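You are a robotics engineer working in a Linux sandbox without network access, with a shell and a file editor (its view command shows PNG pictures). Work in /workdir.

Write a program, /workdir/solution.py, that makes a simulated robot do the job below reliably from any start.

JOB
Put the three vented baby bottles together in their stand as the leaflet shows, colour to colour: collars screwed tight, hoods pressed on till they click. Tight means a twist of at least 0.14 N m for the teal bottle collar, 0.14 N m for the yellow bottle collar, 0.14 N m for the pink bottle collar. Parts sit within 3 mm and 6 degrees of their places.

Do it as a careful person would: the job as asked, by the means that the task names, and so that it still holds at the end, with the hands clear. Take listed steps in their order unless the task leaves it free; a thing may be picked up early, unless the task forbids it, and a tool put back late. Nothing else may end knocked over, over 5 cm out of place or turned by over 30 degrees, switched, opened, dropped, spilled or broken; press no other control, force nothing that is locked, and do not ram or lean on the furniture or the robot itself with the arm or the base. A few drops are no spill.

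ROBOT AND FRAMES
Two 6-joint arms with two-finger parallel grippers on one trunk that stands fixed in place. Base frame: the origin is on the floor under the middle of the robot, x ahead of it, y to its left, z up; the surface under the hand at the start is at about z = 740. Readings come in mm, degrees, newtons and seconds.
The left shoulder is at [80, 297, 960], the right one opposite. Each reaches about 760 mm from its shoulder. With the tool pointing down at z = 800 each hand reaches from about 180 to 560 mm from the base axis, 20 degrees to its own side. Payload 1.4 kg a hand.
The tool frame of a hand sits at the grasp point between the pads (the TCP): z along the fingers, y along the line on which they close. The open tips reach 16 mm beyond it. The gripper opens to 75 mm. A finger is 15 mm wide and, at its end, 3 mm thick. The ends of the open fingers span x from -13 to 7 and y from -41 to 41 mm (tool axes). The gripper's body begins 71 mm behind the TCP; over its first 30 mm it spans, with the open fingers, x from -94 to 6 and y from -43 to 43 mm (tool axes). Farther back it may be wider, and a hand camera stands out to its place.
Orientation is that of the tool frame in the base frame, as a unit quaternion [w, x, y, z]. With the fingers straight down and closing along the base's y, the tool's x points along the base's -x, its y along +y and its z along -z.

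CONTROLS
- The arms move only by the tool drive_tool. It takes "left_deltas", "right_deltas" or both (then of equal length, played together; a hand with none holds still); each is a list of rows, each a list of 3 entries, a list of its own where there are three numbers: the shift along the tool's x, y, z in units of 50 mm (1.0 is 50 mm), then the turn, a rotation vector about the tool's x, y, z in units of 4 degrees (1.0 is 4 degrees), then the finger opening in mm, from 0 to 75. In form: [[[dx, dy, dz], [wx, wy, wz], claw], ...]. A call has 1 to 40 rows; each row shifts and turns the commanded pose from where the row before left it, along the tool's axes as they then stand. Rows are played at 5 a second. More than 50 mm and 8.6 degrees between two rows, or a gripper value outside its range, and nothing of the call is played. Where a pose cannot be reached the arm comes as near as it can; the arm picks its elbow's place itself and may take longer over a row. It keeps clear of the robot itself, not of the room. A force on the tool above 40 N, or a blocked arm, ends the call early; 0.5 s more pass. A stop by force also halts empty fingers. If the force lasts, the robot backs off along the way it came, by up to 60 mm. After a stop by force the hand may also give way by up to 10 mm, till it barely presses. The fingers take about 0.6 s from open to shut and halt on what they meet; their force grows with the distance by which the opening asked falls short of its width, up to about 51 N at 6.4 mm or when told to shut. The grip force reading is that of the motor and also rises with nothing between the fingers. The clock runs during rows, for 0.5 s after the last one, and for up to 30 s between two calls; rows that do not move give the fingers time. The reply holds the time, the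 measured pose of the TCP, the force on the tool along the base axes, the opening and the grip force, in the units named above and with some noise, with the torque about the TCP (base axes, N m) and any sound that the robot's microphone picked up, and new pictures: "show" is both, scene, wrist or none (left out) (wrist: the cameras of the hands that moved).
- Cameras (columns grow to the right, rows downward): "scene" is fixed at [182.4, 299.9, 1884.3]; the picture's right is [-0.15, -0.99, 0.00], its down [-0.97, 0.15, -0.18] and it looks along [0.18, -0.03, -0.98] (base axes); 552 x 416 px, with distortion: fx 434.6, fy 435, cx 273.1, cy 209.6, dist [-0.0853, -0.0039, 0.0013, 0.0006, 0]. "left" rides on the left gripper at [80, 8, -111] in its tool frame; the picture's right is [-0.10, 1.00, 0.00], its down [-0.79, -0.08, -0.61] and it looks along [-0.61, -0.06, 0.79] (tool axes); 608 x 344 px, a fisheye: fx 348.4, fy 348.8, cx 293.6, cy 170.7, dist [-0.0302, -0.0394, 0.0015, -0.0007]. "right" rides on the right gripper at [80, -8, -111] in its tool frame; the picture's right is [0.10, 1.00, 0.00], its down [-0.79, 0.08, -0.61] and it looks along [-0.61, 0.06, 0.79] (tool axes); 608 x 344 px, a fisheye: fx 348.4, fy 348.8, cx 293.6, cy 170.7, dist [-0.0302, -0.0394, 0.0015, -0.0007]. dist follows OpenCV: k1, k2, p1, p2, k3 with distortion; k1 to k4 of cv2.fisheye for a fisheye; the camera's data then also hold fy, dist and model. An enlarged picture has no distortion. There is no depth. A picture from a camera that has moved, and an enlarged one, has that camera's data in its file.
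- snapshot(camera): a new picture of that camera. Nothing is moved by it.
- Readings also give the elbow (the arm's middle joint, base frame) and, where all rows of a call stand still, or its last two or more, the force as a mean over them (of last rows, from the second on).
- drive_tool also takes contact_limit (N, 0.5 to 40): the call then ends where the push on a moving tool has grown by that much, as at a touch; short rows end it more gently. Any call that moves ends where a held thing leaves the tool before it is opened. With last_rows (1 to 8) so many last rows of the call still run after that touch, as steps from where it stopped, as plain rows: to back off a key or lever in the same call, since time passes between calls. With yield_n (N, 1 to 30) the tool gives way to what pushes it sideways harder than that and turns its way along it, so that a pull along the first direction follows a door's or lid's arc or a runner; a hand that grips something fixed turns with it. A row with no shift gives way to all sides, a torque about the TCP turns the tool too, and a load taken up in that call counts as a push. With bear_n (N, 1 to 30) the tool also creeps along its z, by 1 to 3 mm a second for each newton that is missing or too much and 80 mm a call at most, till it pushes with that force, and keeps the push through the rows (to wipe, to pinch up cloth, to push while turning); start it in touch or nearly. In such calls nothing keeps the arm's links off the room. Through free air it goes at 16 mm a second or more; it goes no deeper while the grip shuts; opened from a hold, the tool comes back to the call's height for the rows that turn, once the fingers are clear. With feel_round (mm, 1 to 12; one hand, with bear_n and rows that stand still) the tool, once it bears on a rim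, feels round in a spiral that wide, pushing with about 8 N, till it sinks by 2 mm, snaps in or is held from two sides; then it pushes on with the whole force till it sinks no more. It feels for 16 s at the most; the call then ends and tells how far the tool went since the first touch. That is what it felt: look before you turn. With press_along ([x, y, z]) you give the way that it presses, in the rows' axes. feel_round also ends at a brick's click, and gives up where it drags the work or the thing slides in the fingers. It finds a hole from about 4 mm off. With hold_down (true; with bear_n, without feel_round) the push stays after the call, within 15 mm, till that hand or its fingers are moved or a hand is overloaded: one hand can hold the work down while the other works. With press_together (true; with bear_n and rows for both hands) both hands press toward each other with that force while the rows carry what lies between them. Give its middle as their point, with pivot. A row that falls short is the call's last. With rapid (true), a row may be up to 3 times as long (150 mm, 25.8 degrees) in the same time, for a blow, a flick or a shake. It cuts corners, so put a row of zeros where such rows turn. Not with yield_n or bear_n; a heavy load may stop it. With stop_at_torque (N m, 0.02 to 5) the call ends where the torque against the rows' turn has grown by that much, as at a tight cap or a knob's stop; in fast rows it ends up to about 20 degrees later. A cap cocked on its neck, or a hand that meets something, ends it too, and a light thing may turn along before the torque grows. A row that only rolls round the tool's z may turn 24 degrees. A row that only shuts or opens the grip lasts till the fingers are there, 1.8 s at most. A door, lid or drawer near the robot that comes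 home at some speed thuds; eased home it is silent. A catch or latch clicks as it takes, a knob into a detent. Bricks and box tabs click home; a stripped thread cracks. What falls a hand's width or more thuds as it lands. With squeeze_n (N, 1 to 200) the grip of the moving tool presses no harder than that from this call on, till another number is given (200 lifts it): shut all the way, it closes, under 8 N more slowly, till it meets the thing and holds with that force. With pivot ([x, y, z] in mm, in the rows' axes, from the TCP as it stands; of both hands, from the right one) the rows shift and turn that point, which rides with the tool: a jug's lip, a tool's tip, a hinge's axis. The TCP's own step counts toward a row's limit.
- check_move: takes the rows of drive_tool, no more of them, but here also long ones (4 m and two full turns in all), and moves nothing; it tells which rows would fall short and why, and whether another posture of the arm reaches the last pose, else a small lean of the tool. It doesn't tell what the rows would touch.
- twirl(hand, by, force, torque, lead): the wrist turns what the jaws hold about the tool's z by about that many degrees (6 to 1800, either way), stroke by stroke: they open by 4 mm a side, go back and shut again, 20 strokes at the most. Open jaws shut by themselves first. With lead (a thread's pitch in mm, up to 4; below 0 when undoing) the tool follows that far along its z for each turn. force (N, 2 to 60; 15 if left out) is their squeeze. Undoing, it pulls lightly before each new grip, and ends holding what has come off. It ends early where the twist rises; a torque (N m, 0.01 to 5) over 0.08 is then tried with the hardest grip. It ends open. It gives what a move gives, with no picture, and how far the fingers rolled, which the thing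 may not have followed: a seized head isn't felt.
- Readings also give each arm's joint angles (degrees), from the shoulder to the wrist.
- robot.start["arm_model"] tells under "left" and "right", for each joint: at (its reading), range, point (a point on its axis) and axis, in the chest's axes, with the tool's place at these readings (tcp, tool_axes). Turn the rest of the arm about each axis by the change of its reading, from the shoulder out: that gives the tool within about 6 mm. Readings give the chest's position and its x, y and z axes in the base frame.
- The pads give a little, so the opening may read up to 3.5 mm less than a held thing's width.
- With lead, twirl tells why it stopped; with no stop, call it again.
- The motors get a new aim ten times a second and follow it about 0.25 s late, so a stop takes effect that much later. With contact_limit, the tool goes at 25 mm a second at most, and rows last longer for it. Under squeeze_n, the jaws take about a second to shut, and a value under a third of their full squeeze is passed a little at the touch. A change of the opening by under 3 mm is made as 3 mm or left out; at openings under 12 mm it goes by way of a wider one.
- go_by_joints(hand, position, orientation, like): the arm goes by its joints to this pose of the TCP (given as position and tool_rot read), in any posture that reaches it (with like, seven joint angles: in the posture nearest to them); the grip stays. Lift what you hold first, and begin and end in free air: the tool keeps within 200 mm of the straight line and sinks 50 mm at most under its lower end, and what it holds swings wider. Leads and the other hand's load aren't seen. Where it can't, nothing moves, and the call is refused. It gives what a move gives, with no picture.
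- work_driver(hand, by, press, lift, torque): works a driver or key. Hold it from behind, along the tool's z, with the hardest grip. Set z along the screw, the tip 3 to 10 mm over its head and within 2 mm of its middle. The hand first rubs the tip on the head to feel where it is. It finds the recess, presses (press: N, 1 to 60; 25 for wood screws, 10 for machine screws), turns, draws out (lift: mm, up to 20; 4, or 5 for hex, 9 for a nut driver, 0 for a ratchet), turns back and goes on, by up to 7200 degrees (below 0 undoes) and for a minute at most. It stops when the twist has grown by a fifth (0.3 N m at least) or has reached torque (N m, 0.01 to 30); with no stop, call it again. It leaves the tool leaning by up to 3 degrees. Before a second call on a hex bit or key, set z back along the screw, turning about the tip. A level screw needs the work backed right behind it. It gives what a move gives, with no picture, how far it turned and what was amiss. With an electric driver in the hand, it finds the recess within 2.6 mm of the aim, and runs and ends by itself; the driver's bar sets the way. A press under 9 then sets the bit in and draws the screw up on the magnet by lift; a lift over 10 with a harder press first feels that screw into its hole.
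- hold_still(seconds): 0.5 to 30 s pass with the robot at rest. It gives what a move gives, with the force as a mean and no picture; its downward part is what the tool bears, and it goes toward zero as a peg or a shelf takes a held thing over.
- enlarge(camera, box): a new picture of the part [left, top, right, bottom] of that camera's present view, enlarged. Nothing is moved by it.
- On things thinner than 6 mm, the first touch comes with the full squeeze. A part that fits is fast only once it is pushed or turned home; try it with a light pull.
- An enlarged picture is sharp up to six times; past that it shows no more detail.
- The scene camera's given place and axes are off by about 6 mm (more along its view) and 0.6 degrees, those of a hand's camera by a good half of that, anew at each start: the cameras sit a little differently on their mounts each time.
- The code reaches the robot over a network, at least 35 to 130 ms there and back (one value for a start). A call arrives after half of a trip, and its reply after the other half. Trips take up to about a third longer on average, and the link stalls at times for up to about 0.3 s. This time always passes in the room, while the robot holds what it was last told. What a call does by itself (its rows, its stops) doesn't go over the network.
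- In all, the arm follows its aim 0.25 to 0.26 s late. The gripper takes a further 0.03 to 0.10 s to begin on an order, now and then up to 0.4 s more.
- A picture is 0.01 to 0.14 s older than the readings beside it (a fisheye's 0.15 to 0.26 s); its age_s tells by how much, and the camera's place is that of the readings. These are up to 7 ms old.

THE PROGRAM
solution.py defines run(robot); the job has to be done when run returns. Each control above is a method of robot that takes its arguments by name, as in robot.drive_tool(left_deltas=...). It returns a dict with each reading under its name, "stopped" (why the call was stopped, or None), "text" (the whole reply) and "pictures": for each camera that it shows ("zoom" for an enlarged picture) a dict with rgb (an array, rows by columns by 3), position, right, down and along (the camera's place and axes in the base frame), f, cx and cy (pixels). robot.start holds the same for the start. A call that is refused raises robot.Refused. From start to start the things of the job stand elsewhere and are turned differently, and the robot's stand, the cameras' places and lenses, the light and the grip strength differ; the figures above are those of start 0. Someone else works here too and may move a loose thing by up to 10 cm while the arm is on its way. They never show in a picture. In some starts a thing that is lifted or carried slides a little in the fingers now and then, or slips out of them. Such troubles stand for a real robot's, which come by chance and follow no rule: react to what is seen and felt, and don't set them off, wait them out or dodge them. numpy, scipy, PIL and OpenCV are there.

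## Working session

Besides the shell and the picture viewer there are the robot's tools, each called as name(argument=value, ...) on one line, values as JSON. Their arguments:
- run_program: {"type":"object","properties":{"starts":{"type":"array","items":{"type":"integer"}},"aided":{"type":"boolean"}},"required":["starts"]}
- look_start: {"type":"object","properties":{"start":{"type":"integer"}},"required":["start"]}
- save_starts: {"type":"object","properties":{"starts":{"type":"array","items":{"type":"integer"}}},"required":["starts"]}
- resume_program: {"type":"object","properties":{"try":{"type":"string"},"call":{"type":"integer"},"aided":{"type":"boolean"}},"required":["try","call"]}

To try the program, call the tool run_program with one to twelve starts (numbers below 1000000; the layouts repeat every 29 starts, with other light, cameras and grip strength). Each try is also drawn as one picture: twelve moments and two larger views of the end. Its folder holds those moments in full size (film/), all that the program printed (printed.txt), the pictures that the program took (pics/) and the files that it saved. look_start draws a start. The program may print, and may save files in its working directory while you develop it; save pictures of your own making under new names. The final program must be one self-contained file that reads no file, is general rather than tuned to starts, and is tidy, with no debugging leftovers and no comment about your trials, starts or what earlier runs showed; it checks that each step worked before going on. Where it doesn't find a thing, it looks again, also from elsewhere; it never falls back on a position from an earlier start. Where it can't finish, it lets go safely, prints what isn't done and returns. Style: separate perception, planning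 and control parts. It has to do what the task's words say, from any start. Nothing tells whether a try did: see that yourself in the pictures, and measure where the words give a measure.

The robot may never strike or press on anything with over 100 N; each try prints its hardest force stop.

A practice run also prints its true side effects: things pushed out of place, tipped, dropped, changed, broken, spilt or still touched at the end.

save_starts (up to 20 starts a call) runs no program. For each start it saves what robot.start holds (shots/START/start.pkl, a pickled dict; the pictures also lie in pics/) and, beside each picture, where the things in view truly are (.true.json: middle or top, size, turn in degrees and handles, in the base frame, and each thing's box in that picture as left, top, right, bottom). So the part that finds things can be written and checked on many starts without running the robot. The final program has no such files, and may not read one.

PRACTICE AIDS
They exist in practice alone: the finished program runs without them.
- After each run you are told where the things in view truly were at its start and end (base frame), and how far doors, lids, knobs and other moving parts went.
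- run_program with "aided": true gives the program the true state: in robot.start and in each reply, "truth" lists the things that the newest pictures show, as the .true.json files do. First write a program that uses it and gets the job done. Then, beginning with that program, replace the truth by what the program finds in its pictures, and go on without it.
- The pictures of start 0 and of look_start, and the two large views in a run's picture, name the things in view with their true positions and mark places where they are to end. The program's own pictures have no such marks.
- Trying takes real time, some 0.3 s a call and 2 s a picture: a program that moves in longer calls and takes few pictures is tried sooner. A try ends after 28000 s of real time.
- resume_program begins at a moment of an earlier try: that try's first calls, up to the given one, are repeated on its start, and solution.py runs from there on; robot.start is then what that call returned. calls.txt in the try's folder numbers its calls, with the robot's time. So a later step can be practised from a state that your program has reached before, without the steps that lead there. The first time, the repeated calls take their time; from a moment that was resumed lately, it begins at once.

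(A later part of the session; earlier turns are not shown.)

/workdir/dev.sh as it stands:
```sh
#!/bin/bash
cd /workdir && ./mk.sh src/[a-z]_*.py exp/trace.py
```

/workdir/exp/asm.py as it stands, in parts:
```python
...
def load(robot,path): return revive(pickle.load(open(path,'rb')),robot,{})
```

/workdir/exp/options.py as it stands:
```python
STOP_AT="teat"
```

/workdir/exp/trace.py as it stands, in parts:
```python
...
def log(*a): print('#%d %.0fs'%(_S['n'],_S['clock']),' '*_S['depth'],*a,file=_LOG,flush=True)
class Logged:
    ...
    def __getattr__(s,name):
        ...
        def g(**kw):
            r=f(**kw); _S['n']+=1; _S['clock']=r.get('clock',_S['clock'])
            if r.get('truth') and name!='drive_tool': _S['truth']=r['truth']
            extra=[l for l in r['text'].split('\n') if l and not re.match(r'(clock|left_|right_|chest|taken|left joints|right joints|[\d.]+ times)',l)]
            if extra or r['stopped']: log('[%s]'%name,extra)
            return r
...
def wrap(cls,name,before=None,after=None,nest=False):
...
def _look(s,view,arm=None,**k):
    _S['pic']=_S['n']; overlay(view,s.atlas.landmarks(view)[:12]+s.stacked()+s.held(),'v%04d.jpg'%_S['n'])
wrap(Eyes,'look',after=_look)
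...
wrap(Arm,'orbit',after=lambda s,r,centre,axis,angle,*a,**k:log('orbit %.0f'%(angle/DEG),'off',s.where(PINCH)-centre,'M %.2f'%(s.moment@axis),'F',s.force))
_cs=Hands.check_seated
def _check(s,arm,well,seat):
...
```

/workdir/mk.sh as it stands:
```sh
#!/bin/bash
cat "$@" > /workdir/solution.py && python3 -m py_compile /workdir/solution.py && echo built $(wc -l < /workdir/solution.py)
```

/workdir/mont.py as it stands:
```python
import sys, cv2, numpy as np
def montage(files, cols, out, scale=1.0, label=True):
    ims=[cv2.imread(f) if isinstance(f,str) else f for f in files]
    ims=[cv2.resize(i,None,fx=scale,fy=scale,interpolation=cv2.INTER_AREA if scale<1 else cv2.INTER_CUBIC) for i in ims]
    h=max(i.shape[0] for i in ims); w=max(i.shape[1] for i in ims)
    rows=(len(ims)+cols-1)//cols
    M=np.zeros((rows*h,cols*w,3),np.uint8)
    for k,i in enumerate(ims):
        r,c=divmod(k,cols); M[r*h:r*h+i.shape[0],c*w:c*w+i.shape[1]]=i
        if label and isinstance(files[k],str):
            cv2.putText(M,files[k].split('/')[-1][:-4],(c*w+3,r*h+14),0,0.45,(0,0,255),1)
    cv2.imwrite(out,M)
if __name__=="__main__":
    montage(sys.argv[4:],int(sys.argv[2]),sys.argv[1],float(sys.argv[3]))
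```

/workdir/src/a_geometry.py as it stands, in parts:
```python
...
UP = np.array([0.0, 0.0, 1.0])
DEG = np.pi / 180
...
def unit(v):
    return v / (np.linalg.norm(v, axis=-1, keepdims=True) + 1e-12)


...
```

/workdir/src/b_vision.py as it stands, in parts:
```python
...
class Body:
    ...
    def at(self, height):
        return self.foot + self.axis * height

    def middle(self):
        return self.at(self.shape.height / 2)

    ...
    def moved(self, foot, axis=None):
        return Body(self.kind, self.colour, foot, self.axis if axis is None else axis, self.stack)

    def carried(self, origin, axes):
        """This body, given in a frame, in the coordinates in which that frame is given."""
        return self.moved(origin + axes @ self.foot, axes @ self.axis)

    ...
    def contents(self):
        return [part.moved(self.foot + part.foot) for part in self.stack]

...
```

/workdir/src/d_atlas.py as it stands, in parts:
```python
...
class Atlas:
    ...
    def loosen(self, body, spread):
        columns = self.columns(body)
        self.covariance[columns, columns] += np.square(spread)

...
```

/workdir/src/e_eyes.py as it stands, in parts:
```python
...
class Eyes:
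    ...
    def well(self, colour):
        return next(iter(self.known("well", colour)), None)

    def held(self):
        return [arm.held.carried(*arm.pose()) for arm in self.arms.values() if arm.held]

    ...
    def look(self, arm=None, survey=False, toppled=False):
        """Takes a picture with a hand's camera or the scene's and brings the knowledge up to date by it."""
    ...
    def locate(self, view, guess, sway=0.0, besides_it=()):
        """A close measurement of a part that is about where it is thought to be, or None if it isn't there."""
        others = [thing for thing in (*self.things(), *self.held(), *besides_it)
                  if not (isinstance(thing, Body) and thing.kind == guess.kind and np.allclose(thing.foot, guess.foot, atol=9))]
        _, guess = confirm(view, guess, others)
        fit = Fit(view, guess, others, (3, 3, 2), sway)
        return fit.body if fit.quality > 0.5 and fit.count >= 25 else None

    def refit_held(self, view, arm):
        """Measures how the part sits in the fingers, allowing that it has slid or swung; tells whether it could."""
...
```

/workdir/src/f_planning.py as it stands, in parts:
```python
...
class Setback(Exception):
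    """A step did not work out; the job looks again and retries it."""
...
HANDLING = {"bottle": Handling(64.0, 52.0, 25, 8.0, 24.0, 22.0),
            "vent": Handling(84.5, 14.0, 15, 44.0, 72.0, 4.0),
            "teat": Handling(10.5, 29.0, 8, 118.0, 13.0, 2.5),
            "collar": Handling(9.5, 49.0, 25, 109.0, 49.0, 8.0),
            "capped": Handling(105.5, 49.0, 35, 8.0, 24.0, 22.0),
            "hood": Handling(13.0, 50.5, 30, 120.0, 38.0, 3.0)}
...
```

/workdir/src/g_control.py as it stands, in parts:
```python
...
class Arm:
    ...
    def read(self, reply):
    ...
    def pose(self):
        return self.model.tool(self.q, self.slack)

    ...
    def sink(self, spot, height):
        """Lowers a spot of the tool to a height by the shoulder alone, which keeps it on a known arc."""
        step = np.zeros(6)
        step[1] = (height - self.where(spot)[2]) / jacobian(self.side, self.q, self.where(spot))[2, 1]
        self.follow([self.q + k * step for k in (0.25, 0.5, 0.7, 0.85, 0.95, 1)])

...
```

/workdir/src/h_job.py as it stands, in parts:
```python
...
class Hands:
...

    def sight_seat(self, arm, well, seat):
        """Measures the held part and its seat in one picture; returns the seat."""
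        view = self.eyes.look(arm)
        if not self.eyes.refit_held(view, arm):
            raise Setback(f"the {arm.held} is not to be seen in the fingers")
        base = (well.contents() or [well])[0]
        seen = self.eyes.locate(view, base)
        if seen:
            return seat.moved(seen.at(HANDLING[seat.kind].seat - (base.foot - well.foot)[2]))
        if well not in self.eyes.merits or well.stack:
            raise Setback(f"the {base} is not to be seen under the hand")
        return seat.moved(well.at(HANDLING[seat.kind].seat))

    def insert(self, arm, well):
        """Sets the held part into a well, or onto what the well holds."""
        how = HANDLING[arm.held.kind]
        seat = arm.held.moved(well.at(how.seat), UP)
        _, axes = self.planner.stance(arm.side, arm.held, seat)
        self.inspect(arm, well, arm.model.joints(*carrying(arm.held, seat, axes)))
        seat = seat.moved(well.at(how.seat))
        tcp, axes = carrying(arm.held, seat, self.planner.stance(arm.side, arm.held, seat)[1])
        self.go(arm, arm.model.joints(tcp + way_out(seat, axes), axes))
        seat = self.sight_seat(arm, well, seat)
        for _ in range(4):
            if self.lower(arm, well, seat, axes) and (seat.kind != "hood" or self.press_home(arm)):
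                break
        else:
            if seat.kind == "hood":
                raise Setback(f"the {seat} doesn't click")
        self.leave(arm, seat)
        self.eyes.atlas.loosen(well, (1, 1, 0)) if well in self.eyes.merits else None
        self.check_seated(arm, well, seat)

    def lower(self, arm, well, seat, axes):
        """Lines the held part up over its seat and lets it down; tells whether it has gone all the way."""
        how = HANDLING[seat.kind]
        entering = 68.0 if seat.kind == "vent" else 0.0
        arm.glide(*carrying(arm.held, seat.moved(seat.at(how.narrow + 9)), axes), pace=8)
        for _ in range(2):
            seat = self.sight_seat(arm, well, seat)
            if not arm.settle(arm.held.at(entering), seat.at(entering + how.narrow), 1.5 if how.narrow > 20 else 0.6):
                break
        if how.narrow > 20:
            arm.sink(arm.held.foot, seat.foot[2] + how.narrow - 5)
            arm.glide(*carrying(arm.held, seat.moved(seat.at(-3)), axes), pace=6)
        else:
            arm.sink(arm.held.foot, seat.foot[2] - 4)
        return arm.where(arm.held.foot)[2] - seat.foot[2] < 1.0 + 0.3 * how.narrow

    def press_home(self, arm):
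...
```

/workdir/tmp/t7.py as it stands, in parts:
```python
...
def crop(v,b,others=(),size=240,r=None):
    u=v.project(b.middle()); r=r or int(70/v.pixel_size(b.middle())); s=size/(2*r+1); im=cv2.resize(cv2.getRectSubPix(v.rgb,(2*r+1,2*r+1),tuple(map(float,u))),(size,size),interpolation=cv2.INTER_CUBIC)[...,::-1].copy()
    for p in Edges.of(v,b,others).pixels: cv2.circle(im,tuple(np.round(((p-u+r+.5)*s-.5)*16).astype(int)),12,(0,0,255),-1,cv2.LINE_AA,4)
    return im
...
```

View /workdir/tmp/m.png

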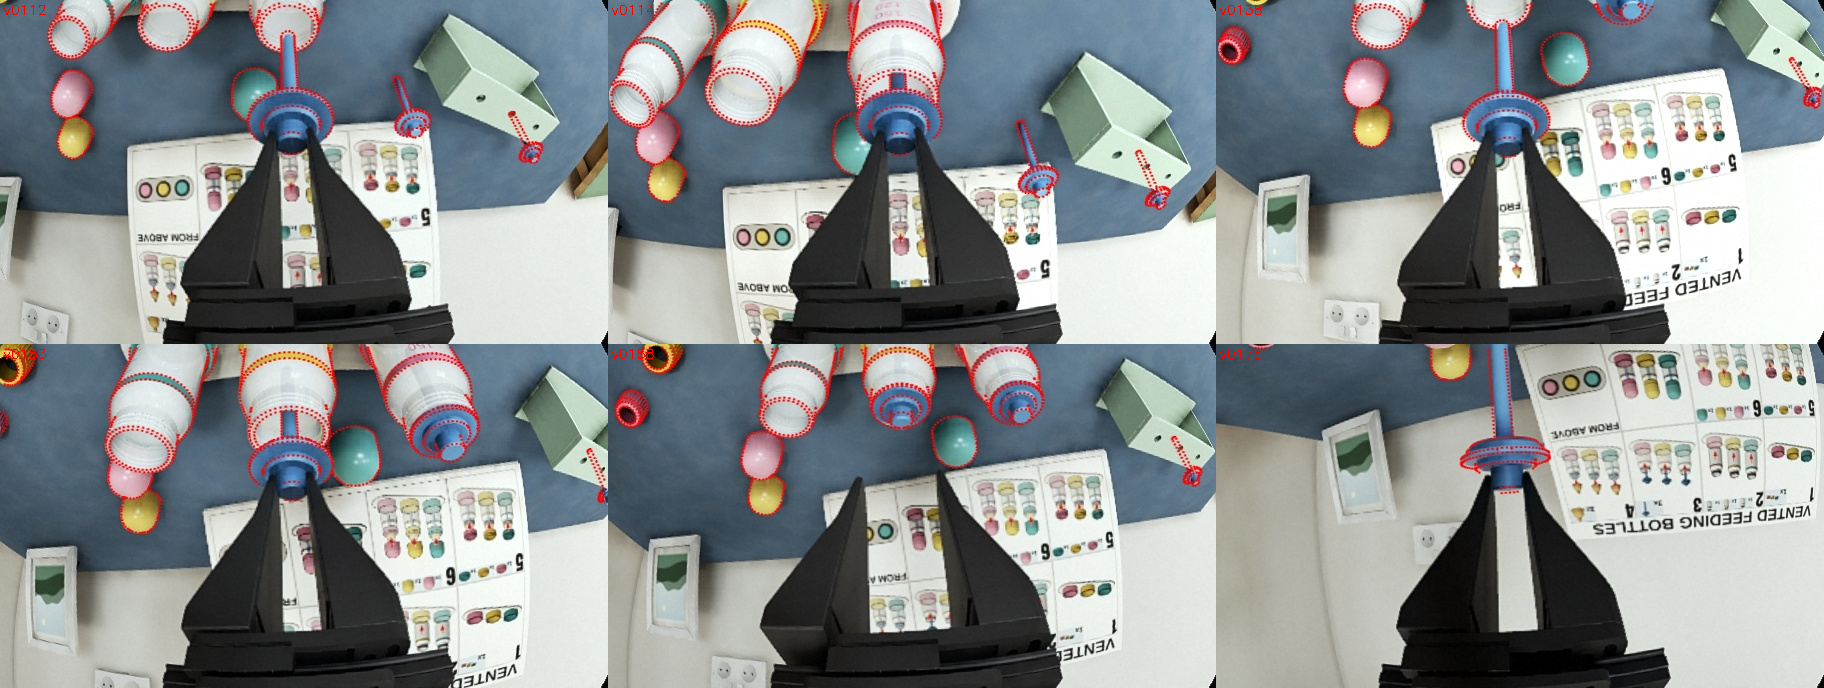

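```bash
cd /workdir && python3 -c "
import json
t=json.load(open('shots/0/pics/000_scene.true.json')) if __import__('os').path.exists('shots/0/pics/000_scene.true.json') else None
import glob
print(glob.glob('shots/0/*')+glob.glob('shots/0/pics/*'))
t=t if isinstance(t,list) else t['things'] if t and 'things' in t else t
for x in t[:30]:
    if any(k in x['name'] for k in ('tube','teat','stand')): print(x)
" | cut -c1-420 | head -12; ls runs/028_start0/pics | sed -n '60,66p'; tail -3 runs/028_start0/calls.txt | cut -c1-200; cat tmp/off.py; cat exp/dev.py | head -40
```

```text
['shots/0/start.pkl', 'shots/0/pics', 'shots/0/pics/000_scene.png', 'shots/0/pics/000_left.json', 'shots/0/pics/000_left.png', 'shots/0/pics/000_scene.json', 'shots/0/pics/000_scene.true.json', 'shots/0/pics/000_right.true.json', 'shots/0/pics/000_right.png', 'shots/0/pics/000_left.true.json', 'shots/0/pics/000_right.json']
{'name': 'bottle stand', 'centre': [444.0, 245.0, 756.0], 'size': [255.0, 90.0, 32.0], 'yaw': 85.0, 'tilt': 0, 'foot_top_z': [740.0, 772.0], 'box': [228, 172, 323, 209]}
{'name': 'vent tube', 'centre': [626.0, 656.0, 783.0], 'size': [38.0, 38.0, 87.0], 'yaw': 173.0, 'tilt': 0, 'foot_top_z': [740.0, 827.0], 'box': [103, 132, 120, 147]}
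{'name': 'latex teat', 'centre': [300.0, 27.0, 760.0], 'size': [38.0, 38.0, 40.0], 'yaw': 37.0, 'tilt': 0, 'foot_top_z': [740.0, 780.0], 'box': [356, 224, 371, 238]}
{'name': 'vent tube', 'centre': [582.0, 455.0, 783.0], 'size': [38.0, 38.0, 87.0], 'yaw': 102.0, 'tilt': 0, 'foot_top_z': [740.0, 827.0], 'box': [180, 137, 194, 154]}
{'name': 'latex teat', 'centre': [329.0, 170.0, 760.0], 'size': [38.0, 38.0, 40.0], 'yaw': -167.0, 'tilt': 0, 'foot_top_z': [740.0, 780.0], 'box': [303, 224, 317, 235]}
{'name': 'vent tube', 'centre': [335.0, 330.0, 783.0], 'size': [38.0, 38.0, 87.0], 'yaw': -121.0, 'tilt': 0, 'foot_top_z': [740.0, 827.0], 'box': [240, 224, 256, 238]}
{'name': 'latex teat', 'centre': [255.0, 128.0, 760.0], 'size': [38.0, 38.0, 40.0], 'yaw': 61.0, 'tilt': 0, 'foot_top_z': [740.0, 780.0], 'box': [322, 246, 336, 261]}
{'name': 'teal teat hood', 'centre': [594.0, 290.0, 762.0], 'size': [51.0, 51.0, 45.0], 'yaw': -146.0, 'tilt': 0, 'foot_top_z': [740.0, 785.0], 'box': [241, 128, 260, 149]}
{'name': 'yellow teat hood', 'centre': [650.0, 23.0, 762.0], 'size': [51.0, 51.0, 45.0], 'yaw': 76.0, 'tilt': 0, 'foot_top_z': [740.0, 785.0], 'box': [334, 96, 353, 117]}
{'name': 'pink teat hood', 'centre': [570.0, 56.0, 762.0], 'size': [51.0, 51.0, 45.0], 'yaw': -10.0, 'tilt': 0, 'foot_top_z': [740.0, 785.0], 'box': [327, 125, 346, 145]}
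085_left.png
087_left.json
087_left.png
093_left.json
093_left.png
096_left.json
096_left.png
237 429.6 s drive_tool
238 432.6 s drive_tool
239 438.6 s drive_tool
import sys,glob,pickle,time; sys.path.insert(0,'/workdir')
from mont import montage
for f in sorted(glob.glob('/workdir/src/[a-g]_*.py')):
    if 'd_control' not in f: exec(compile(open(f).read(),f,'exec'))
exec(open('/workdir/exp/dev.py').read())
SURV={int(f.split('start')[1].split('/')[0]):f for f in sorted(glob.glob('/workdir/runs/02[34]_start*/survey.pkl'))}
def survey(i): return pickle.load(open(SURV[i],'rb'))
def draw(view,bodies,scale=1.0):
    overlay(view,bodies,'/workdir/tmp/_o.png',scale); return cv2.imread('/workdir/tmp/_o.png')
def tbodies(D):
    T=list(D['truth'].values()); B=truth_bodies([t for t in T if t['tilt']<3]); return B

import pickle, time, re
np.set_printoptions(precision=2,suppress=True,linewidth=200)
class Logged:
    def __init__(s,robot): s.r=robot; s.start=robot.start; s.Refused=robot.Refused; s.truth=robot.start.get('truth'); s.n=0; s.clock=0
    def __getattr__(s,name):
        f=getattr(s.r,name)
        def g(**kw):
            r=f(**kw); s.n+=1; s.last=r; s.clock=r.get('clock',s.clock)
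            if 'truth' in r: s.truth=r['truth']
            extra=[l for l in r['text'].split('\n') if not re.match(r'(clock|left_|right_|chest|taken|left joints|right joints|[\d.]+ times)',l)]
            if extra or r['stopped']: print('   [%d %s]'%(s.n,name),r['stopped'],extra)
            return r
        return g
def show(A,tag=''):
    p,R=A.pose(); print(tag,'#%d'%A.robot.n,'p',p,'z',R[:,2]/DEG*[1,1,0],'lead',(A.aimed_joints()-A.q)/DEG,'F',A.force,'M',A.moment,'gap',A.gap,A.grip_force)
def save(name,obj): pickle.dump(obj,open(name,'wb'))
def overlay(view,bodies,name,scale=1.5):
    im=cv2.resize(view.rgb[...,::-1],None,fx=scale,fy=scale,interpolation=cv2.INTER_CUBIC).copy()
    for b in bodies:
        for u in Edges.of(view,b,[o for o in bodies if o is not b]).pixels: cv2.circle(im,tuple(np.round(((u+.5)*scale-.5)*16).astype(int)),11,(0,0,255),-1,cv2.LINE_AA,4)
    cv2.imwrite(name,im)
def truth_bodies(tr):
    out=[]
    for t in tr:
        c=np.array(t['centre']); n=t['name']
        if n=='bottle stand':
            for k,col in zip((-1,0,1),('teal','yellow','pink')): out.append(Body('well',col,c-[0,0,16]+k*80*heading(t['yaw']*DEG)))
        else:
            kind='collar' if 'collar' in n else 'hood' if 'hood' in n else 'bottle' if 'bottle' in n else 'vent' if 'vent' in n else 'teat'
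            out.append(Body(kind,n.split()[0] if kind not in('vent','teat') else None,c-[0,0,SHAPES[kind].height/2]))
    return out
def near(robot,p,r=45):
    print('   truth:',[(t['name'].split()[-1],t['centre'],'tilt',t['tilt'],'yaw',t['yaw'],t['foot_top_z'],{k:v for k,v in t.items() if k not in('name','centre','tilt','yaw','foot_top_z','size','box')}) for t in robot.truth if flat_distance(t['centre'],p)<r])
```

```bash
cd /workdir && python3 - <<'E'
import re
p='src/h_job.py'; s=open(p).read()
old=s[s.index("    def sight_seat("):s.index("    def insert(")]
new='''    def sight_seat(self, arm, well, seat):
        """Measures the held part and, if the picture has room for it, its seat; returns the seat."""
        view = self.eyes.look(arm)
        if not self.eyes.refit_held(view, arm):
            raise Setback(f"the {arm.held} is not to be seen in the fingers")
        if well not in self.eyes.merits:
            raise Setback(f"the {well} is not where it was")
        base = (well.contents() or [well])[0]
        seen = self.eyes.locate(view, base) or base
        return seat.moved(seen.at(HANDLING[seat.kind].seat - (base.foot - well.foot)[2]))

'''
s=s.replace(old,new)
s=s.replace('''            arm.sink(arm.held.foot, seat.foot[2] - 4)
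''','''            arm.sink(arm.held.foot, seat.foot[2] - 4)
        seat = self.sight_seat(arm, well, seat)
''')
s=s.replace("        self.eyes.atlas.loosen(well, (1, 1, 0)) if well in self.eyes.merits else None\n","        self.eyes.atlas.loosen(well, (1, 1, 0))\n")
open(p,'w').write(s)
p='exp/trace.py'; s=open(p).read()
s=s.replace("_cs=Hands.check_seated",'''KIND=dict(bottle='bottle',tube='vent',teat='teat',collar='collar',hood='hood',stand='stand')
def tfind(kind,p):
    c=[t for t in _S['truth'] or [] if KIND.get(t['name'].split()[-1])==kind and np.linalg.norm(t['centre']-p)<35]
    return min(c,key=lambda t:np.linalg.norm(t['centre']-p)) if c else None
def _sight(s,r,arm,well,seat):
    h=arm.held.carried(*arm.pose()); view=_S['view']; out=unit((h.middle()-view.eye)*[1,1,0]); B=np.array([out,np.cross(UP,out),UP])
    e=68 if h.kind=='vent' else 0; msg=['sight',h.kind,'lean %.0f'%(np.arccos(-arm.held.axis[2])/DEG),'est',B@(h.at(e)-r.at(e)),'tilt',(B@h.axis/DEG)[:2]]
    a,b=tfind(h.kind,h.middle()),tfind('bottle',well.at(62)) if well.stack and h.kind!='bottle' else None
    if a and b:
        true=np.array(a['centre'])-b['centre']+[0,0,54+8-HANDLING[h.kind].seat-h.shape.height/2]
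        msg+=['ERR',B@(h.middle()-r.middle()-true),'truetilt',a['tilt']]
        pickle.dump(dict(pic=_S['picture'],eye=view.eye,axes=view.axes,pose=arm.pose(),gap=arm.gap,kind=h.kind,before=(_S['held'].foot,_S['held'].axis),after=(arm.held.foot,arm.held.axis),well=well.foot,stack=[(x.kind,x.foot) for x in well.stack],seat=r.foot,a=a,b=b),open('s%04d.pkl'%_S['n'],'wb'))
    log(*msg)
wrap(Hands,'sight_seat',after=_sight)
_cs=Hands.check_seated''')
s=s.replace("_S['pic']=_S['n'];","_S['pic']=_S['n']; _S['view']=view;")
s=s.replace("            if r.get('truth') and","            if name=='snapshot': _S['picture']=r['pictures'][kw['camera']]\n            if r.get('truth') and")
open(p,'w').write(s)
E
echo "" > exp/options.py; ./dev.sh
```

```text
built 2106
```

run_program(starts=[0,12], aided=true)

```text
start 0: the program ran to its end; ended at 860 s after 451 calls; force stops 0; side effects: none; picture: runs/029_start0/film.png
truly, at the start (base frame, mm): bottle stand middle [444.0, 245.0, 756.0], turned 85.0 degrees; teal vented bottle middle [423.0, 639.0, 794.0], turned 60.0 degrees; vent tube middle [626.0, 656.0, 783.0], turned 173.0 degrees; latex teat middle [300.0, 27.0, 760.0], turned 37.0 degrees; yellow vented bottle middle [299.0, 465.0, 794.0], turned 74.0 degrees; vent tube middle [582.0, 455.0, 783.0], turned 102.0 degrees; latex teat middle [329.0, 170.0, 760.0], turned -167.0 degrees; pink vented bottle middle [424.0, 497.0, 794.0], turned -78.0 degrees; vent tube middle [335.0, 330.0, 783.0], turned -121.0 degrees; latex teat middle [255.0, 128.0, 760.0], turned 61.0 degrees; teal bottle collar middle [252.0, -136.0, 750.0], turned -161.0 degrees; teal teat hood middle [594.0, 290.0, 762.0], turned -146.0 degrees; yellow bottle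 collar middle [385.0, 6.0, 750.0], turned -10.0 degrees; yellow teat hood middle [650.0, 23.0, 762.0], turned 76.0 degrees; pink bottle collar middle [436.0, -94.0, 750.0], turned -128.0 degrees; pink teat hood middle [570.0, 56.0, 762.0], turned -10.0 degrees
truly, at the end (base frame, mm): bottle stand middle [444.0, 245.0, 756.0], turned 85.0 degrees; teal vented bottle middle [438.0, 165.0, 802.0], turned -36.0 degrees; vent tube middle [437.0, 166.0, 827.0], turned 137.0 degrees; latex teat middle [452.0, 325.0, 878.0], turned 90.0 degrees; yellow vented bottle middle [445.0, 244.0, 802.0], turned -25.0 degrees; vent tube middle [445.0, 244.0, 827.0], turned 79.0 degrees; latex teat middle [432.0, 169.0, 880.0], turned -109.0 degrees; pink vented bottle middle [451.0, 324.0, 802.0], turned -102.0 degrees; vent tube middle [452.0, 325.0, 827.0], turned -123.0 degrees; latex teat middle [444.0, 243.0, 878.0], turned 141.0 degrees; teal bottle collar middle [252.0, -136.0, 750.0], turned -161.0 degrees; teal teat hood middle [594.0, 290.0, 762.0], turned -146.0 degrees; yellow bottle collar middle [385.0, 6.0, 750.0], turned -10.0 degrees; yellow teat hood middle [650.0, 23.0, 762.0], turned 76.0 degrees; pink bottle collar middle [436.0, -94.0, 750.0], turned -128.0 degrees; pink teat hood middle [570.0, 56.0, 762.0], turned -10.0 degrees
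Trying again: the teat doesn't sit right.
Trying again: the way leads out of reach.
Trying again: no teat is to be seen.
Trying again: no way to take the teat.
Trying again: no way to take the teat.
Trying again: no way to take the teat.
Trying again: no way to take the teat.
Trying again: no way to take the teat.
Trying again: no way to take the teat.
Trying again: no way to take the teat.
Trying again: no way to take the teat.
Trying again: no way to take the teat.
Trying again: no way to take the teat.
Trying again: no way to take the teat.
Not done: teal teat, teal collar, yellow collar, pink collar, teal hood, yellow hood, pink hood.

start 12: the program ran to its end; ended at 766 s after 413 calls; force stops 0; side effects: none; picture: runs/029_start12/film.png
truly, at the start (base frame, mm): bottle stand middle [360.0, 34.0, 756.0], turned -177.0 degrees; teal vented bottle middle [344.0, 199.0, 794.0], turned -146.0 degrees; vent tube middle [347.0, 519.0, 783.0], turned 118.0 degrees; latex teat middle [351.0, -292.0, 760.0], turned -161.0 degrees; yellow vented bottle middle [394.0, 435.0, 794.0], turned -116.0 degrees; vent tube middle [529.0, 510.0, 783.0], turned -34.0 degrees; latex teat middle [515.0, -285.0, 760.0], turned 100.0 degrees; pink vented bottle middle [558.0, 250.0, 794.0], turned 53.0 degrees; vent tube middle [362.0, 296.0, 783.0], turned -21.0 degrees; latex teat middle [367.0, -158.0, 760.0], turned 140.0 degrees; teal bottle collar middle [576.0, 123.0, 750.0], turned -27.0 degrees; teal teat hood middle [547.0, -17.0, 762.0], turned -110.0 degrees; yellow bottle collar middle [464.0, 197.0, 750.0], turned 102.0 degrees; yellow teat hood middle [479.0, -133.0, 762.0], turned 89.0 degrees; pink bottle collar middle [385.0,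 -75.0, 750.0], turned -97.0 degrees; pink teat hood middle [231.0, -192.0, 762.0], turned -9.0 degrees
truly, at the end (base frame, mm): bottle stand middle [360.0, 34.0, 756.0], turned -177.0 degrees; teal vented bottle middle [440.0, 38.0, 802.0], turned -159.0 degrees; vent tube middle [441.0, 38.0, 827.0], turned 46.0 degrees; latex teat middle [354.0, 27.0, 898.0], turned -113.0 degrees; yellow vented bottle middle [361.0, 34.0, 802.0], turned -134.0 degrees; vent tube middle [280.0, 31.0, 827.0], turned -88.0 degrees; latex teat middle [361.0, 34.0, 878.0], turned 156.0 degrees; pink vented bottle middle [281.0, 31.0, 802.0], turned 4.0 degrees; vent tube middle [361.0, 33.0, 827.0], turned -65.0 degrees; latex teat middle [440.0, 38.0, 878.0], turned 166.0 degrees; teal bottle collar middle [576.0, 123.0, 750.0], turned -27.0 degrees; teal teat hood middle [547.0, -17.0, 762.0], turned -110.0 degrees; yellow bottle collar middle [464.0, 197.0, 750.0], turned 102.0 degrees; yellow teat hood middle [479.0, -133.0, 762.0], turned 89.0 degrees; pink bottle collar middle [385.0, -75.0, 750.0], turned -97.0 degrees; pink teat hood middle [231.0, -192.0, 762.0], turned -9.0 degrees
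Trying again: the teat doesn't sit right.
Trying again: the teat doesn't sit right.
Trying again: the teat is not to be seen in the fingers.
Trying again: the way leads out of reach.
Trying again: the teat doesn't sit right.
Trying again: no way to take the teat.
Trying again: no way to take the teat.
Trying again: no way to take the teat.
Trying again: no way to take the teat.
Trying again: no way to take the teat.
Trying again: no way to take the teat.
Trying again: no way to take the teat.
Trying again: no way to take the teat.
Trying again: no way to take the teat.
Not done: yellow teat, pink teat, teal collar, yellow collar, pink collar, teal hood, yellow hood, pink hood.
```

```bash
cd /workdir && for s in 0 12; do echo start $s; grep -E "sight vent|truth:.*tube" runs/029_start$s/log.txt | head -19 | cut -c1-170 | sed 's/  */ /g; s/stand \[[^|]*| //'; done; echo; awk '/advance teat/{f=1} f' runs/029_start0/log.txt | grep -vE "RECOVER|advance|forget|no way" | sed 's/  */ /g; s/stand \[[^|]*| //' | cut -c1-190 | head -80
```

```text
start 0
#117 214s sight vent lean 15 est [ 4. -0.9 88.6] tilt [-1.1 -0.6] ERR [-0.5 -0.5 -0.8] truetilt 1
#119 217s sight vent lean 15 est [-0.3 -2. 14.5] tilt [ 0.2 -0.1] ERR [-0.3 0. -0. ] truetilt 0
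#123 225s sight vent lean 15 est [ 2.6 1. 14.7] tilt [-0.5 -0.1] ERR [-0.2 0.2 0.2] truetilt 1
#128 234s sight vent lean 14 est [-0.7 -0.8 -0.2] tilt [1.4 0. ] ERR [-0.2 0.1 -0.7] truetilt 1
#131 239s truth: bottle [451 324 802] t0 z748.0 | tube [451 323 827] t0 z784.0
#150 277s sight vent lean 25 est [13.1 -1.7 87.5] tilt [ 1.7 -0.5] ERR [ 3.2 -0.9 -1. ] truetilt 4
#152 281s sight vent lean 26 est [ 0.1 -0.7 14.5] tilt [0.7 0. ] ERR [ 1.7 -0.4 -0. ] truetilt 2
#161 300s sight vent lean 27 est [ 2.4 -0.7 16.3] tilt [0.5 0. ] ERR [ 0.1 -0. -0.2] truetilt 1
#166 310s sight vent lean 25 est [-1.3 0.3 -0.1] tilt [ 1.7 -0.6] ERR [-1.1 0.7 -0.6] truetilt 0
#169 314s truth: bottle [445 244 802] t0 z748.0 | tube [444 245 827] t0 z784.0
#186 354s sight vent lean 50 est [ 3.3 -1.3 85.8] tilt [-0.1 -0.9] ERR [0.8 0.2 0.3] truetilt 1
#188 358s sight vent lean 50 est [ 0.1 -1. 13.1] tilt [ 0.1 -0. ] ERR [ 0.7 0.3 -0.4] truetilt 0
#196 375s sight vent lean 50 est [ 3.2 -0.1 15.7] tilt [-0.7 0.1] ERR [ 0.4 -0.3 0.2] truetilt 0
#198 377s sight vent lean 49 est [ 0.9 -0.1 -0.6] tilt [0.9 0.2] ERR [-0.5 -0.5 -1.1] truetilt 1
#201 382s truth: bottle [438 165 802] t0 z748.0 | tube [438 165 827] t0 z784.0
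#250 476s truth: teat [452 325 878] t0 z858.0 | bottle [451 324 802] t0 z748.0 | tube [452 325 827] t0 z784.0
#281 537s truth: bottle [445 244 802] t0 z748.0 | tube [445 244 827] t0 z784.0 | teat [439 243 880] t7 z857.0
#315 598s truth: bottle [445 244 802] t0 z748.0 | tube [445 244 827] t0 z784.0 | teat [444 243 878] t0 z858.0
start 12
#117 214s sight vent lean 13 est [ 0.4 0.8 83.4] tilt [-1.5 0.5] ERR [ 1.7 -0.1 -1.1] truetilt 1
#119 218s sight vent lean 14 est [-1.2 2.2 13.1] tilt [0.5 0.2] ERR [ 0.4 -0.2 0.6] truetilt 1
#124 227s sight vent lean 14 est [ 1.2 0.5 13.2] tilt [0.3 0. ] ERR [ 0.3 -0.2 0.7] truetilt 0
#128 235s sight vent lean 13 est [-0.2 0.2 -0.3] tilt [0.6 0.2] ERR [-0.4 0.1 0.2] truetilt 0
#131 239s truth: bottle [440 38 802] t0 z748.0 | tube [440 38 827] t0 z784.0
#145 265s sight vent lean 14 est [ 3.9 0.1 86.9] tilt [-2.1 0.1] ERR [ 0.6 -0.4 -0.6] truetilt 1
#147 269s sight vent lean 14 est [ 0.5 1.4 13.8] tilt [ 0.3 -0.4] ERR [-0.2 -0.7 0.3] truetilt 1
#153 281s sight vent lean 15 est [ 1.8 0.5 14.3] tilt [ 0.4 -0.4] ERR [-0.4 -0.2 0.8] truetilt 1
#157 289s sight vent lean 14 est [-0.1 -0.1 -0.6] tilt [ 1.4 -0.1] ERR [-0.7 -0.1 -1.1] truetilt 0
#160 293s truth: bottle [361 34 802] t0 z748.0 | tube [361 34 827] t0 z784.0
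#173 318s sight vent lean 21 est [ 0.5 1.3 83.5] tilt [-1.1 1.4] ERR [-1.3 0.9 1. ] truetilt 1
#175 322s sight vent lean 22 est [ 2.5 0.7 11.6] tilt [-0.1 -0.2] ERR [-0.3 0.3 0.1] truetilt 1
#177 324s sight vent lean 22 est [ 2.5 0.7 11.5] tilt [-0.1 -0.2] ERR [-0.3 0.2 0. ] truetilt 1
#181 332s sight vent lean 21 est [-0.7 -0.2 -0.3] tilt [1. 0.3] ERR [-0.6 0.6 -0.8] truetilt 0
#184 336s truth: tube [280 31 827] t0 z784.0 | bottle [281 31 802] t0 z748.0
#214 392s truth: bottle [440 38 802] t0 z748.0 | tube [439 38 827] t0 z784.0 | teat [434 40 880] t7 z858.0
#241 436s truth: bottle [440 38 802] t0 z748.0 | tube [441 38 827] t0 z784.0 | teat [440 38 878] t0 z858.0
#273 494s truth: bottle [361 34 802] t0 z748.0 | teat [356 30 880] t7 z857.0 | tube [360 34 827] t0 z784.0
#388 722s truth: teat [354 27 898] t26 z869.0 | bottle [361 34 802] t0 z748.0 | teat [361 34 878] t0 z858.0 | tube [361 33 827] t0 z

#201 382s PICK Move(0 left teat@[296.1 31.2 740. ] lean15 )
#206 390s locate teat q0.81 n85 d [0. 0.3 0.5] 
#214 410s settle x7 step mm [ 0.8 0.8 -1.3]
#216 413s gap 24.5
#217 415s INSERT left pink well@[450.1 328.3 739.9]
#221 422s held q [39 37 42 43] d [-0.3 -0.7 0.8] ang 0.3 
#221 422s locate pink bottle q0.67 n109 d [-0.3 -1.6 0.7] 
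#221 422s sight teat lean 12 est [ 1.6 0.6 25.3] tilt [-0. -0.1] ERR [ 0.6 -0.4 -0.7] truetilt 0
#223 424s held q [44 40 35 27] d [-0.3 -0.3 0.5] ang 1.0 
#223 424s locate pink bottle q0.85 n97 d [-0.5 -0.7 0.3] 
#223 424s sight teat lean 12 est [ 1.8 -3.9 10.7] tilt [0.3 0.8] ERR [ 1. -1.6 -1.3] truetilt 0
#227 434s settle x4 step mm [0.1 9. 0.2]
#228 434s held q [38 40 38 38] d [ 0.1 -0.2 -0.2] ang 1.6 
#228 434s locate pink bottle q0.73 n116 d [-0.6 -0.4 0.9] 
#228 434s sight teat lean 12 est [ 2.5 -1.3 10.8] tilt [-0.4 2.3] ERR [ 0.4 -1.4 -1.2] truetilt 0
#235 452s settle x7 step mm [-0.6 9.3 0.2]
#237 454s held q [46 49 42 36] d [ 0.7 -0.1 -0.8] ang 0.2 
#237 454s locate pink bottle q0.84 n110 d [-0.5 -0.6 0.5] 
#237 454s sight teat lean 12 est [-0.8 0.5 2.5] tilt [1. 2.3] ERR [ 0.4 -1.7 -0.5] truetilt 0
#237 454s lowered False foot-seat [-1.1 1.5 2.4] F [-2.6 -0.6 2.9]
#239 456s held q [38 43 34 35] d [ 0.8 -0.2 -1.4] ang 1.0 
#239 456s locate pink bottle q0.82 n99 d [-0.3 -0.6 0.6] 
#239 456s sight teat lean 11 est [-1.3 -4.9 11.7] tilt [-0.4 0.8] ERR [-1.3 -1.6 0.7] truetilt 2
#244 469s settle x5 step mm [0.2 9.6 0.5]
#245 469s held q [45 39 37 43] d [ 0.1 0. -0.1] ang 0.7 
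#245 469s locate pink bottle q0.85 n103 d [-0.3 -0.8 0.3] 
#245 469s sight teat lean 11 est [ 2.9 0.1 12.3] tilt [-1.9 1.2] ERR [-0.9 -2.3 0.3] truetilt 3
#247 471s held q [35 37 46 37] d [-3.1 0.7 13.9] ang 16.9 
#247 471s locate pink bottle q0.84 n117 d [-0.5 -0.7 0.5] 
#247 471s sight teat lean 27 est [ 1.1 1.5 -8.1] tilt [16. 0.8] ERR [ 4.6 -0.1 -12.9] truetilt 2
#247 471s lowered True foot-seat [ 0.7 2.6 -8.3] F [-4.6 -0.4 2.9]
#250 476s locate teat q0.93 n91 d [0.2 2. 0.8] 
#250 476s locate pink bottle q0.79 n77 d [-0.5 -0.5 0.2] 
#250 476s truth: teat [452 325 878] t0 z858.0 | bottle [451 324 802] t0 z748.0 | tube [452 325 827] t0 z784.0
#250 476s PICK Move(0 left teat@[252.4 132.8 740. ] lean15 )
#255 485s locate teat q0.79 n85 d [-0.2 1.1 0.8] 
#257 491s settle x1 step mm [ 1.6 -1.2 1. ]
#259 495s gap 25.0
#260 497s INSERT left yellow well@[442.4 248.6 739.9]
#264 505s held q [41 25 40 42] d [-1.7 1.2 1.9] ang 1.1 
#264 505s locate yellow bottle q0.72 n117 d [-0.2 0.1 1.3] 
#264 505s sight teat lean 15 est [ 2. -2.6 22.9] tilt [ 0.4 -1.1] ERR [ 1.5 0.9 -2.1] truetilt 0
#266 507s held q [36 50 47 43] d [-7.1 -0.1 14.3] ang 9.2 
#266 507s locate yellow bottle q0.85 n98 d [-0.1 -0.8 0.2] 
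#266 507s sight teat lean 24 est [ 8.6 -0. 1.6] tilt [ 8.7 -1. ] ERR [ 11.3 1.6 -12.7] truetilt 1
#270 517s settle x4 step mm [ 0.3 -1.6 0.6]
#271 517s held q [41 43 54 47] d [-0.2 -0.2 0.9] ang 5.3 
#271 517s locate yellow bottle q0.80 n97 d [-0.1 -0.9 0.3] 
#271 517s sight teat lean 29 est [-1.2 -0.2 0.5] tilt [15.6 -1.2] ERR [ 12.2 0.8 -14.2] truetilt 1
#276 530s settle x5 step mm [ 0.2 -1.4 0.4]
#278 532s held q [56 38 54 46] d [ 0. -0.1 0.3] ang 0.4 
#278 532s locate yellow bottle q0.72 n99 d [-0.8 -1.1 0.4] 
#278 532s sight teat lean 29 est [-1. -0.3 -5.1] tilt [16.4 -1.6] ERR [ 11.4 1.3 -15. ] truetilt 2
#278 532s lowered True foot-seat [-1.7 -1.4 -6. ] F [-0.6 1.3 -0.2]
#281 537s locate teat q0.94 n83 d [-2.9 -2.4 0.6] ax [-5.8 -1.4] 
#281 537s locate yellow bottle q0.69 n77 d [ 0.2 -1.2 -0.3] 
#281 537s note teat@[439.4 246.2 859.8] ax[-5.8 -1.4 57. ] (3,)
#281 537s truth: bottle [445 244 802] t0 z748.0 | tube [445 244 827] t0 z784.0 | teat [439 243 880] t7 z857.0
#281 537s >>> Trying again: the teat doesn't sit right.
#283 539s PICK Move(0 left teat@[439.4 246.2 859.8] ax[-5.8 -1.4 57. ] lean15 )
#288 547s locate teat q0.80 n85 d [-0.2 0.4 0.4] ax [-6.6 -1.4] 
#292 557s settle x3 step mm [1.3 0.5 1. ]
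#294 561s gap 28.5
#295 563s INSERT left yellow well@[442.4 247.7 740. ]
#299 569s held q [90] d [-0.4 -0. 0.2] ang 1.4 
#299 569s locate yellow bottle q0.70 n112 d [-0.1 -0.3 0.9] 
#299 569s sight teat lean 15 est [-0.1 -3.4 26.7] tilt [ 0. -1.4] ERR [ 1.2 0.4 -1.3] truetilt 2
#301 572s held q [95] d [-0. 0. 0.] ang 0.1 
#301 572s locate yellow bottle q0.73 n109 d [-0. -0.6 0.7] 
#301 572s sight teat lean 15 est [ 1.3 -2.3 12.5] tilt [ 0. -0.] ERR [ 1. -0.4 -0.5] truetilt 1
#309 591s settle x8 step mm [ 0.3 11.3 -0.1]
#310 591s held q [94] d [ 0. 0. -0.] ang 0.1 
#310 591s locate yellow bottle q0.72 n116 d [-0.1 -0.7 1. ] 
#310 591s sight teat lean 15 est [ 2.3 -0.1 13.1] tilt [-0.2 -0. ] ERR [ 1.2 -0.2 -0.9] truetilt 1
#312 594s held q [91] d [-0.3 -0.1 0.3] ang 0.3 
#312 594s locate yellow bottle q0.85 n99 d [-0.4 -0.9 0.4] 
#312 594s sight teat lean 15 est [-0.4 -1.3 0.3] tilt [1.8 0.4] ERR [ 0. -0.2 -0.7] truetilt 0
#312 594s lowered True foot-seat [-1.1 -1.8 -0.2] F [-3. 1. -0.2]
#315 598s locate teat q0.81 n85 d [-0.8 -1.9 -0.2] ax [-0.1 0.3] 
#315 598s locate yellow bottle q0.68 n75 d [-0.2 -1.3 0.5] 
```

```bash
cd /workdir/runs/029_start0 && cat > /workdir/crop.py <<'E'
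import sys,cv2,numpy as np,json,glob,os
# crop.py out cols scale x0 y0 x1 y1 files  (a bare number N = raw picture of call N via sNNNN.pkl)
out,cols,sc=sys.argv[1],int(sys.argv[2]),float(sys.argv[3]); x0,y0,x1,y1=map(int,sys.argv[4:8]); ims=[]
for f in sys.argv[8:]:
    if f.endswith('.pkl'):
        import pickle; im=pickle.load(open(f,'rb'))['pic']['rgb'][...,::-1]
    else: im=cv2.imread(f)
    im=cv2.resize(im[y0:y1,x0:x1],None,fx=sc,fy=sc,interpolation=cv2.INTER_CUBIC); cv2.putText(im,os.path.basename(f)[:-4],(3,12),0,.45,(0,0,255),1); ims.append(im)
while len(ims)%cols: ims.append(ims[0]*0)
cv2.imwrite(out,np.vstack([np.hstack(ims[i:i+cols]) for i in range(0,len(ims),cols)]))
E
python3 /workdir/crop.py /workdir/tmp/m.png 4 2.4 215 30 375 200 s0223.pkl s0237.pkl s0266.pkl s0301.pkl v0223.jpg v0237.jpg v0266.jpg v0301.jpg
```

```text
(no output)
```

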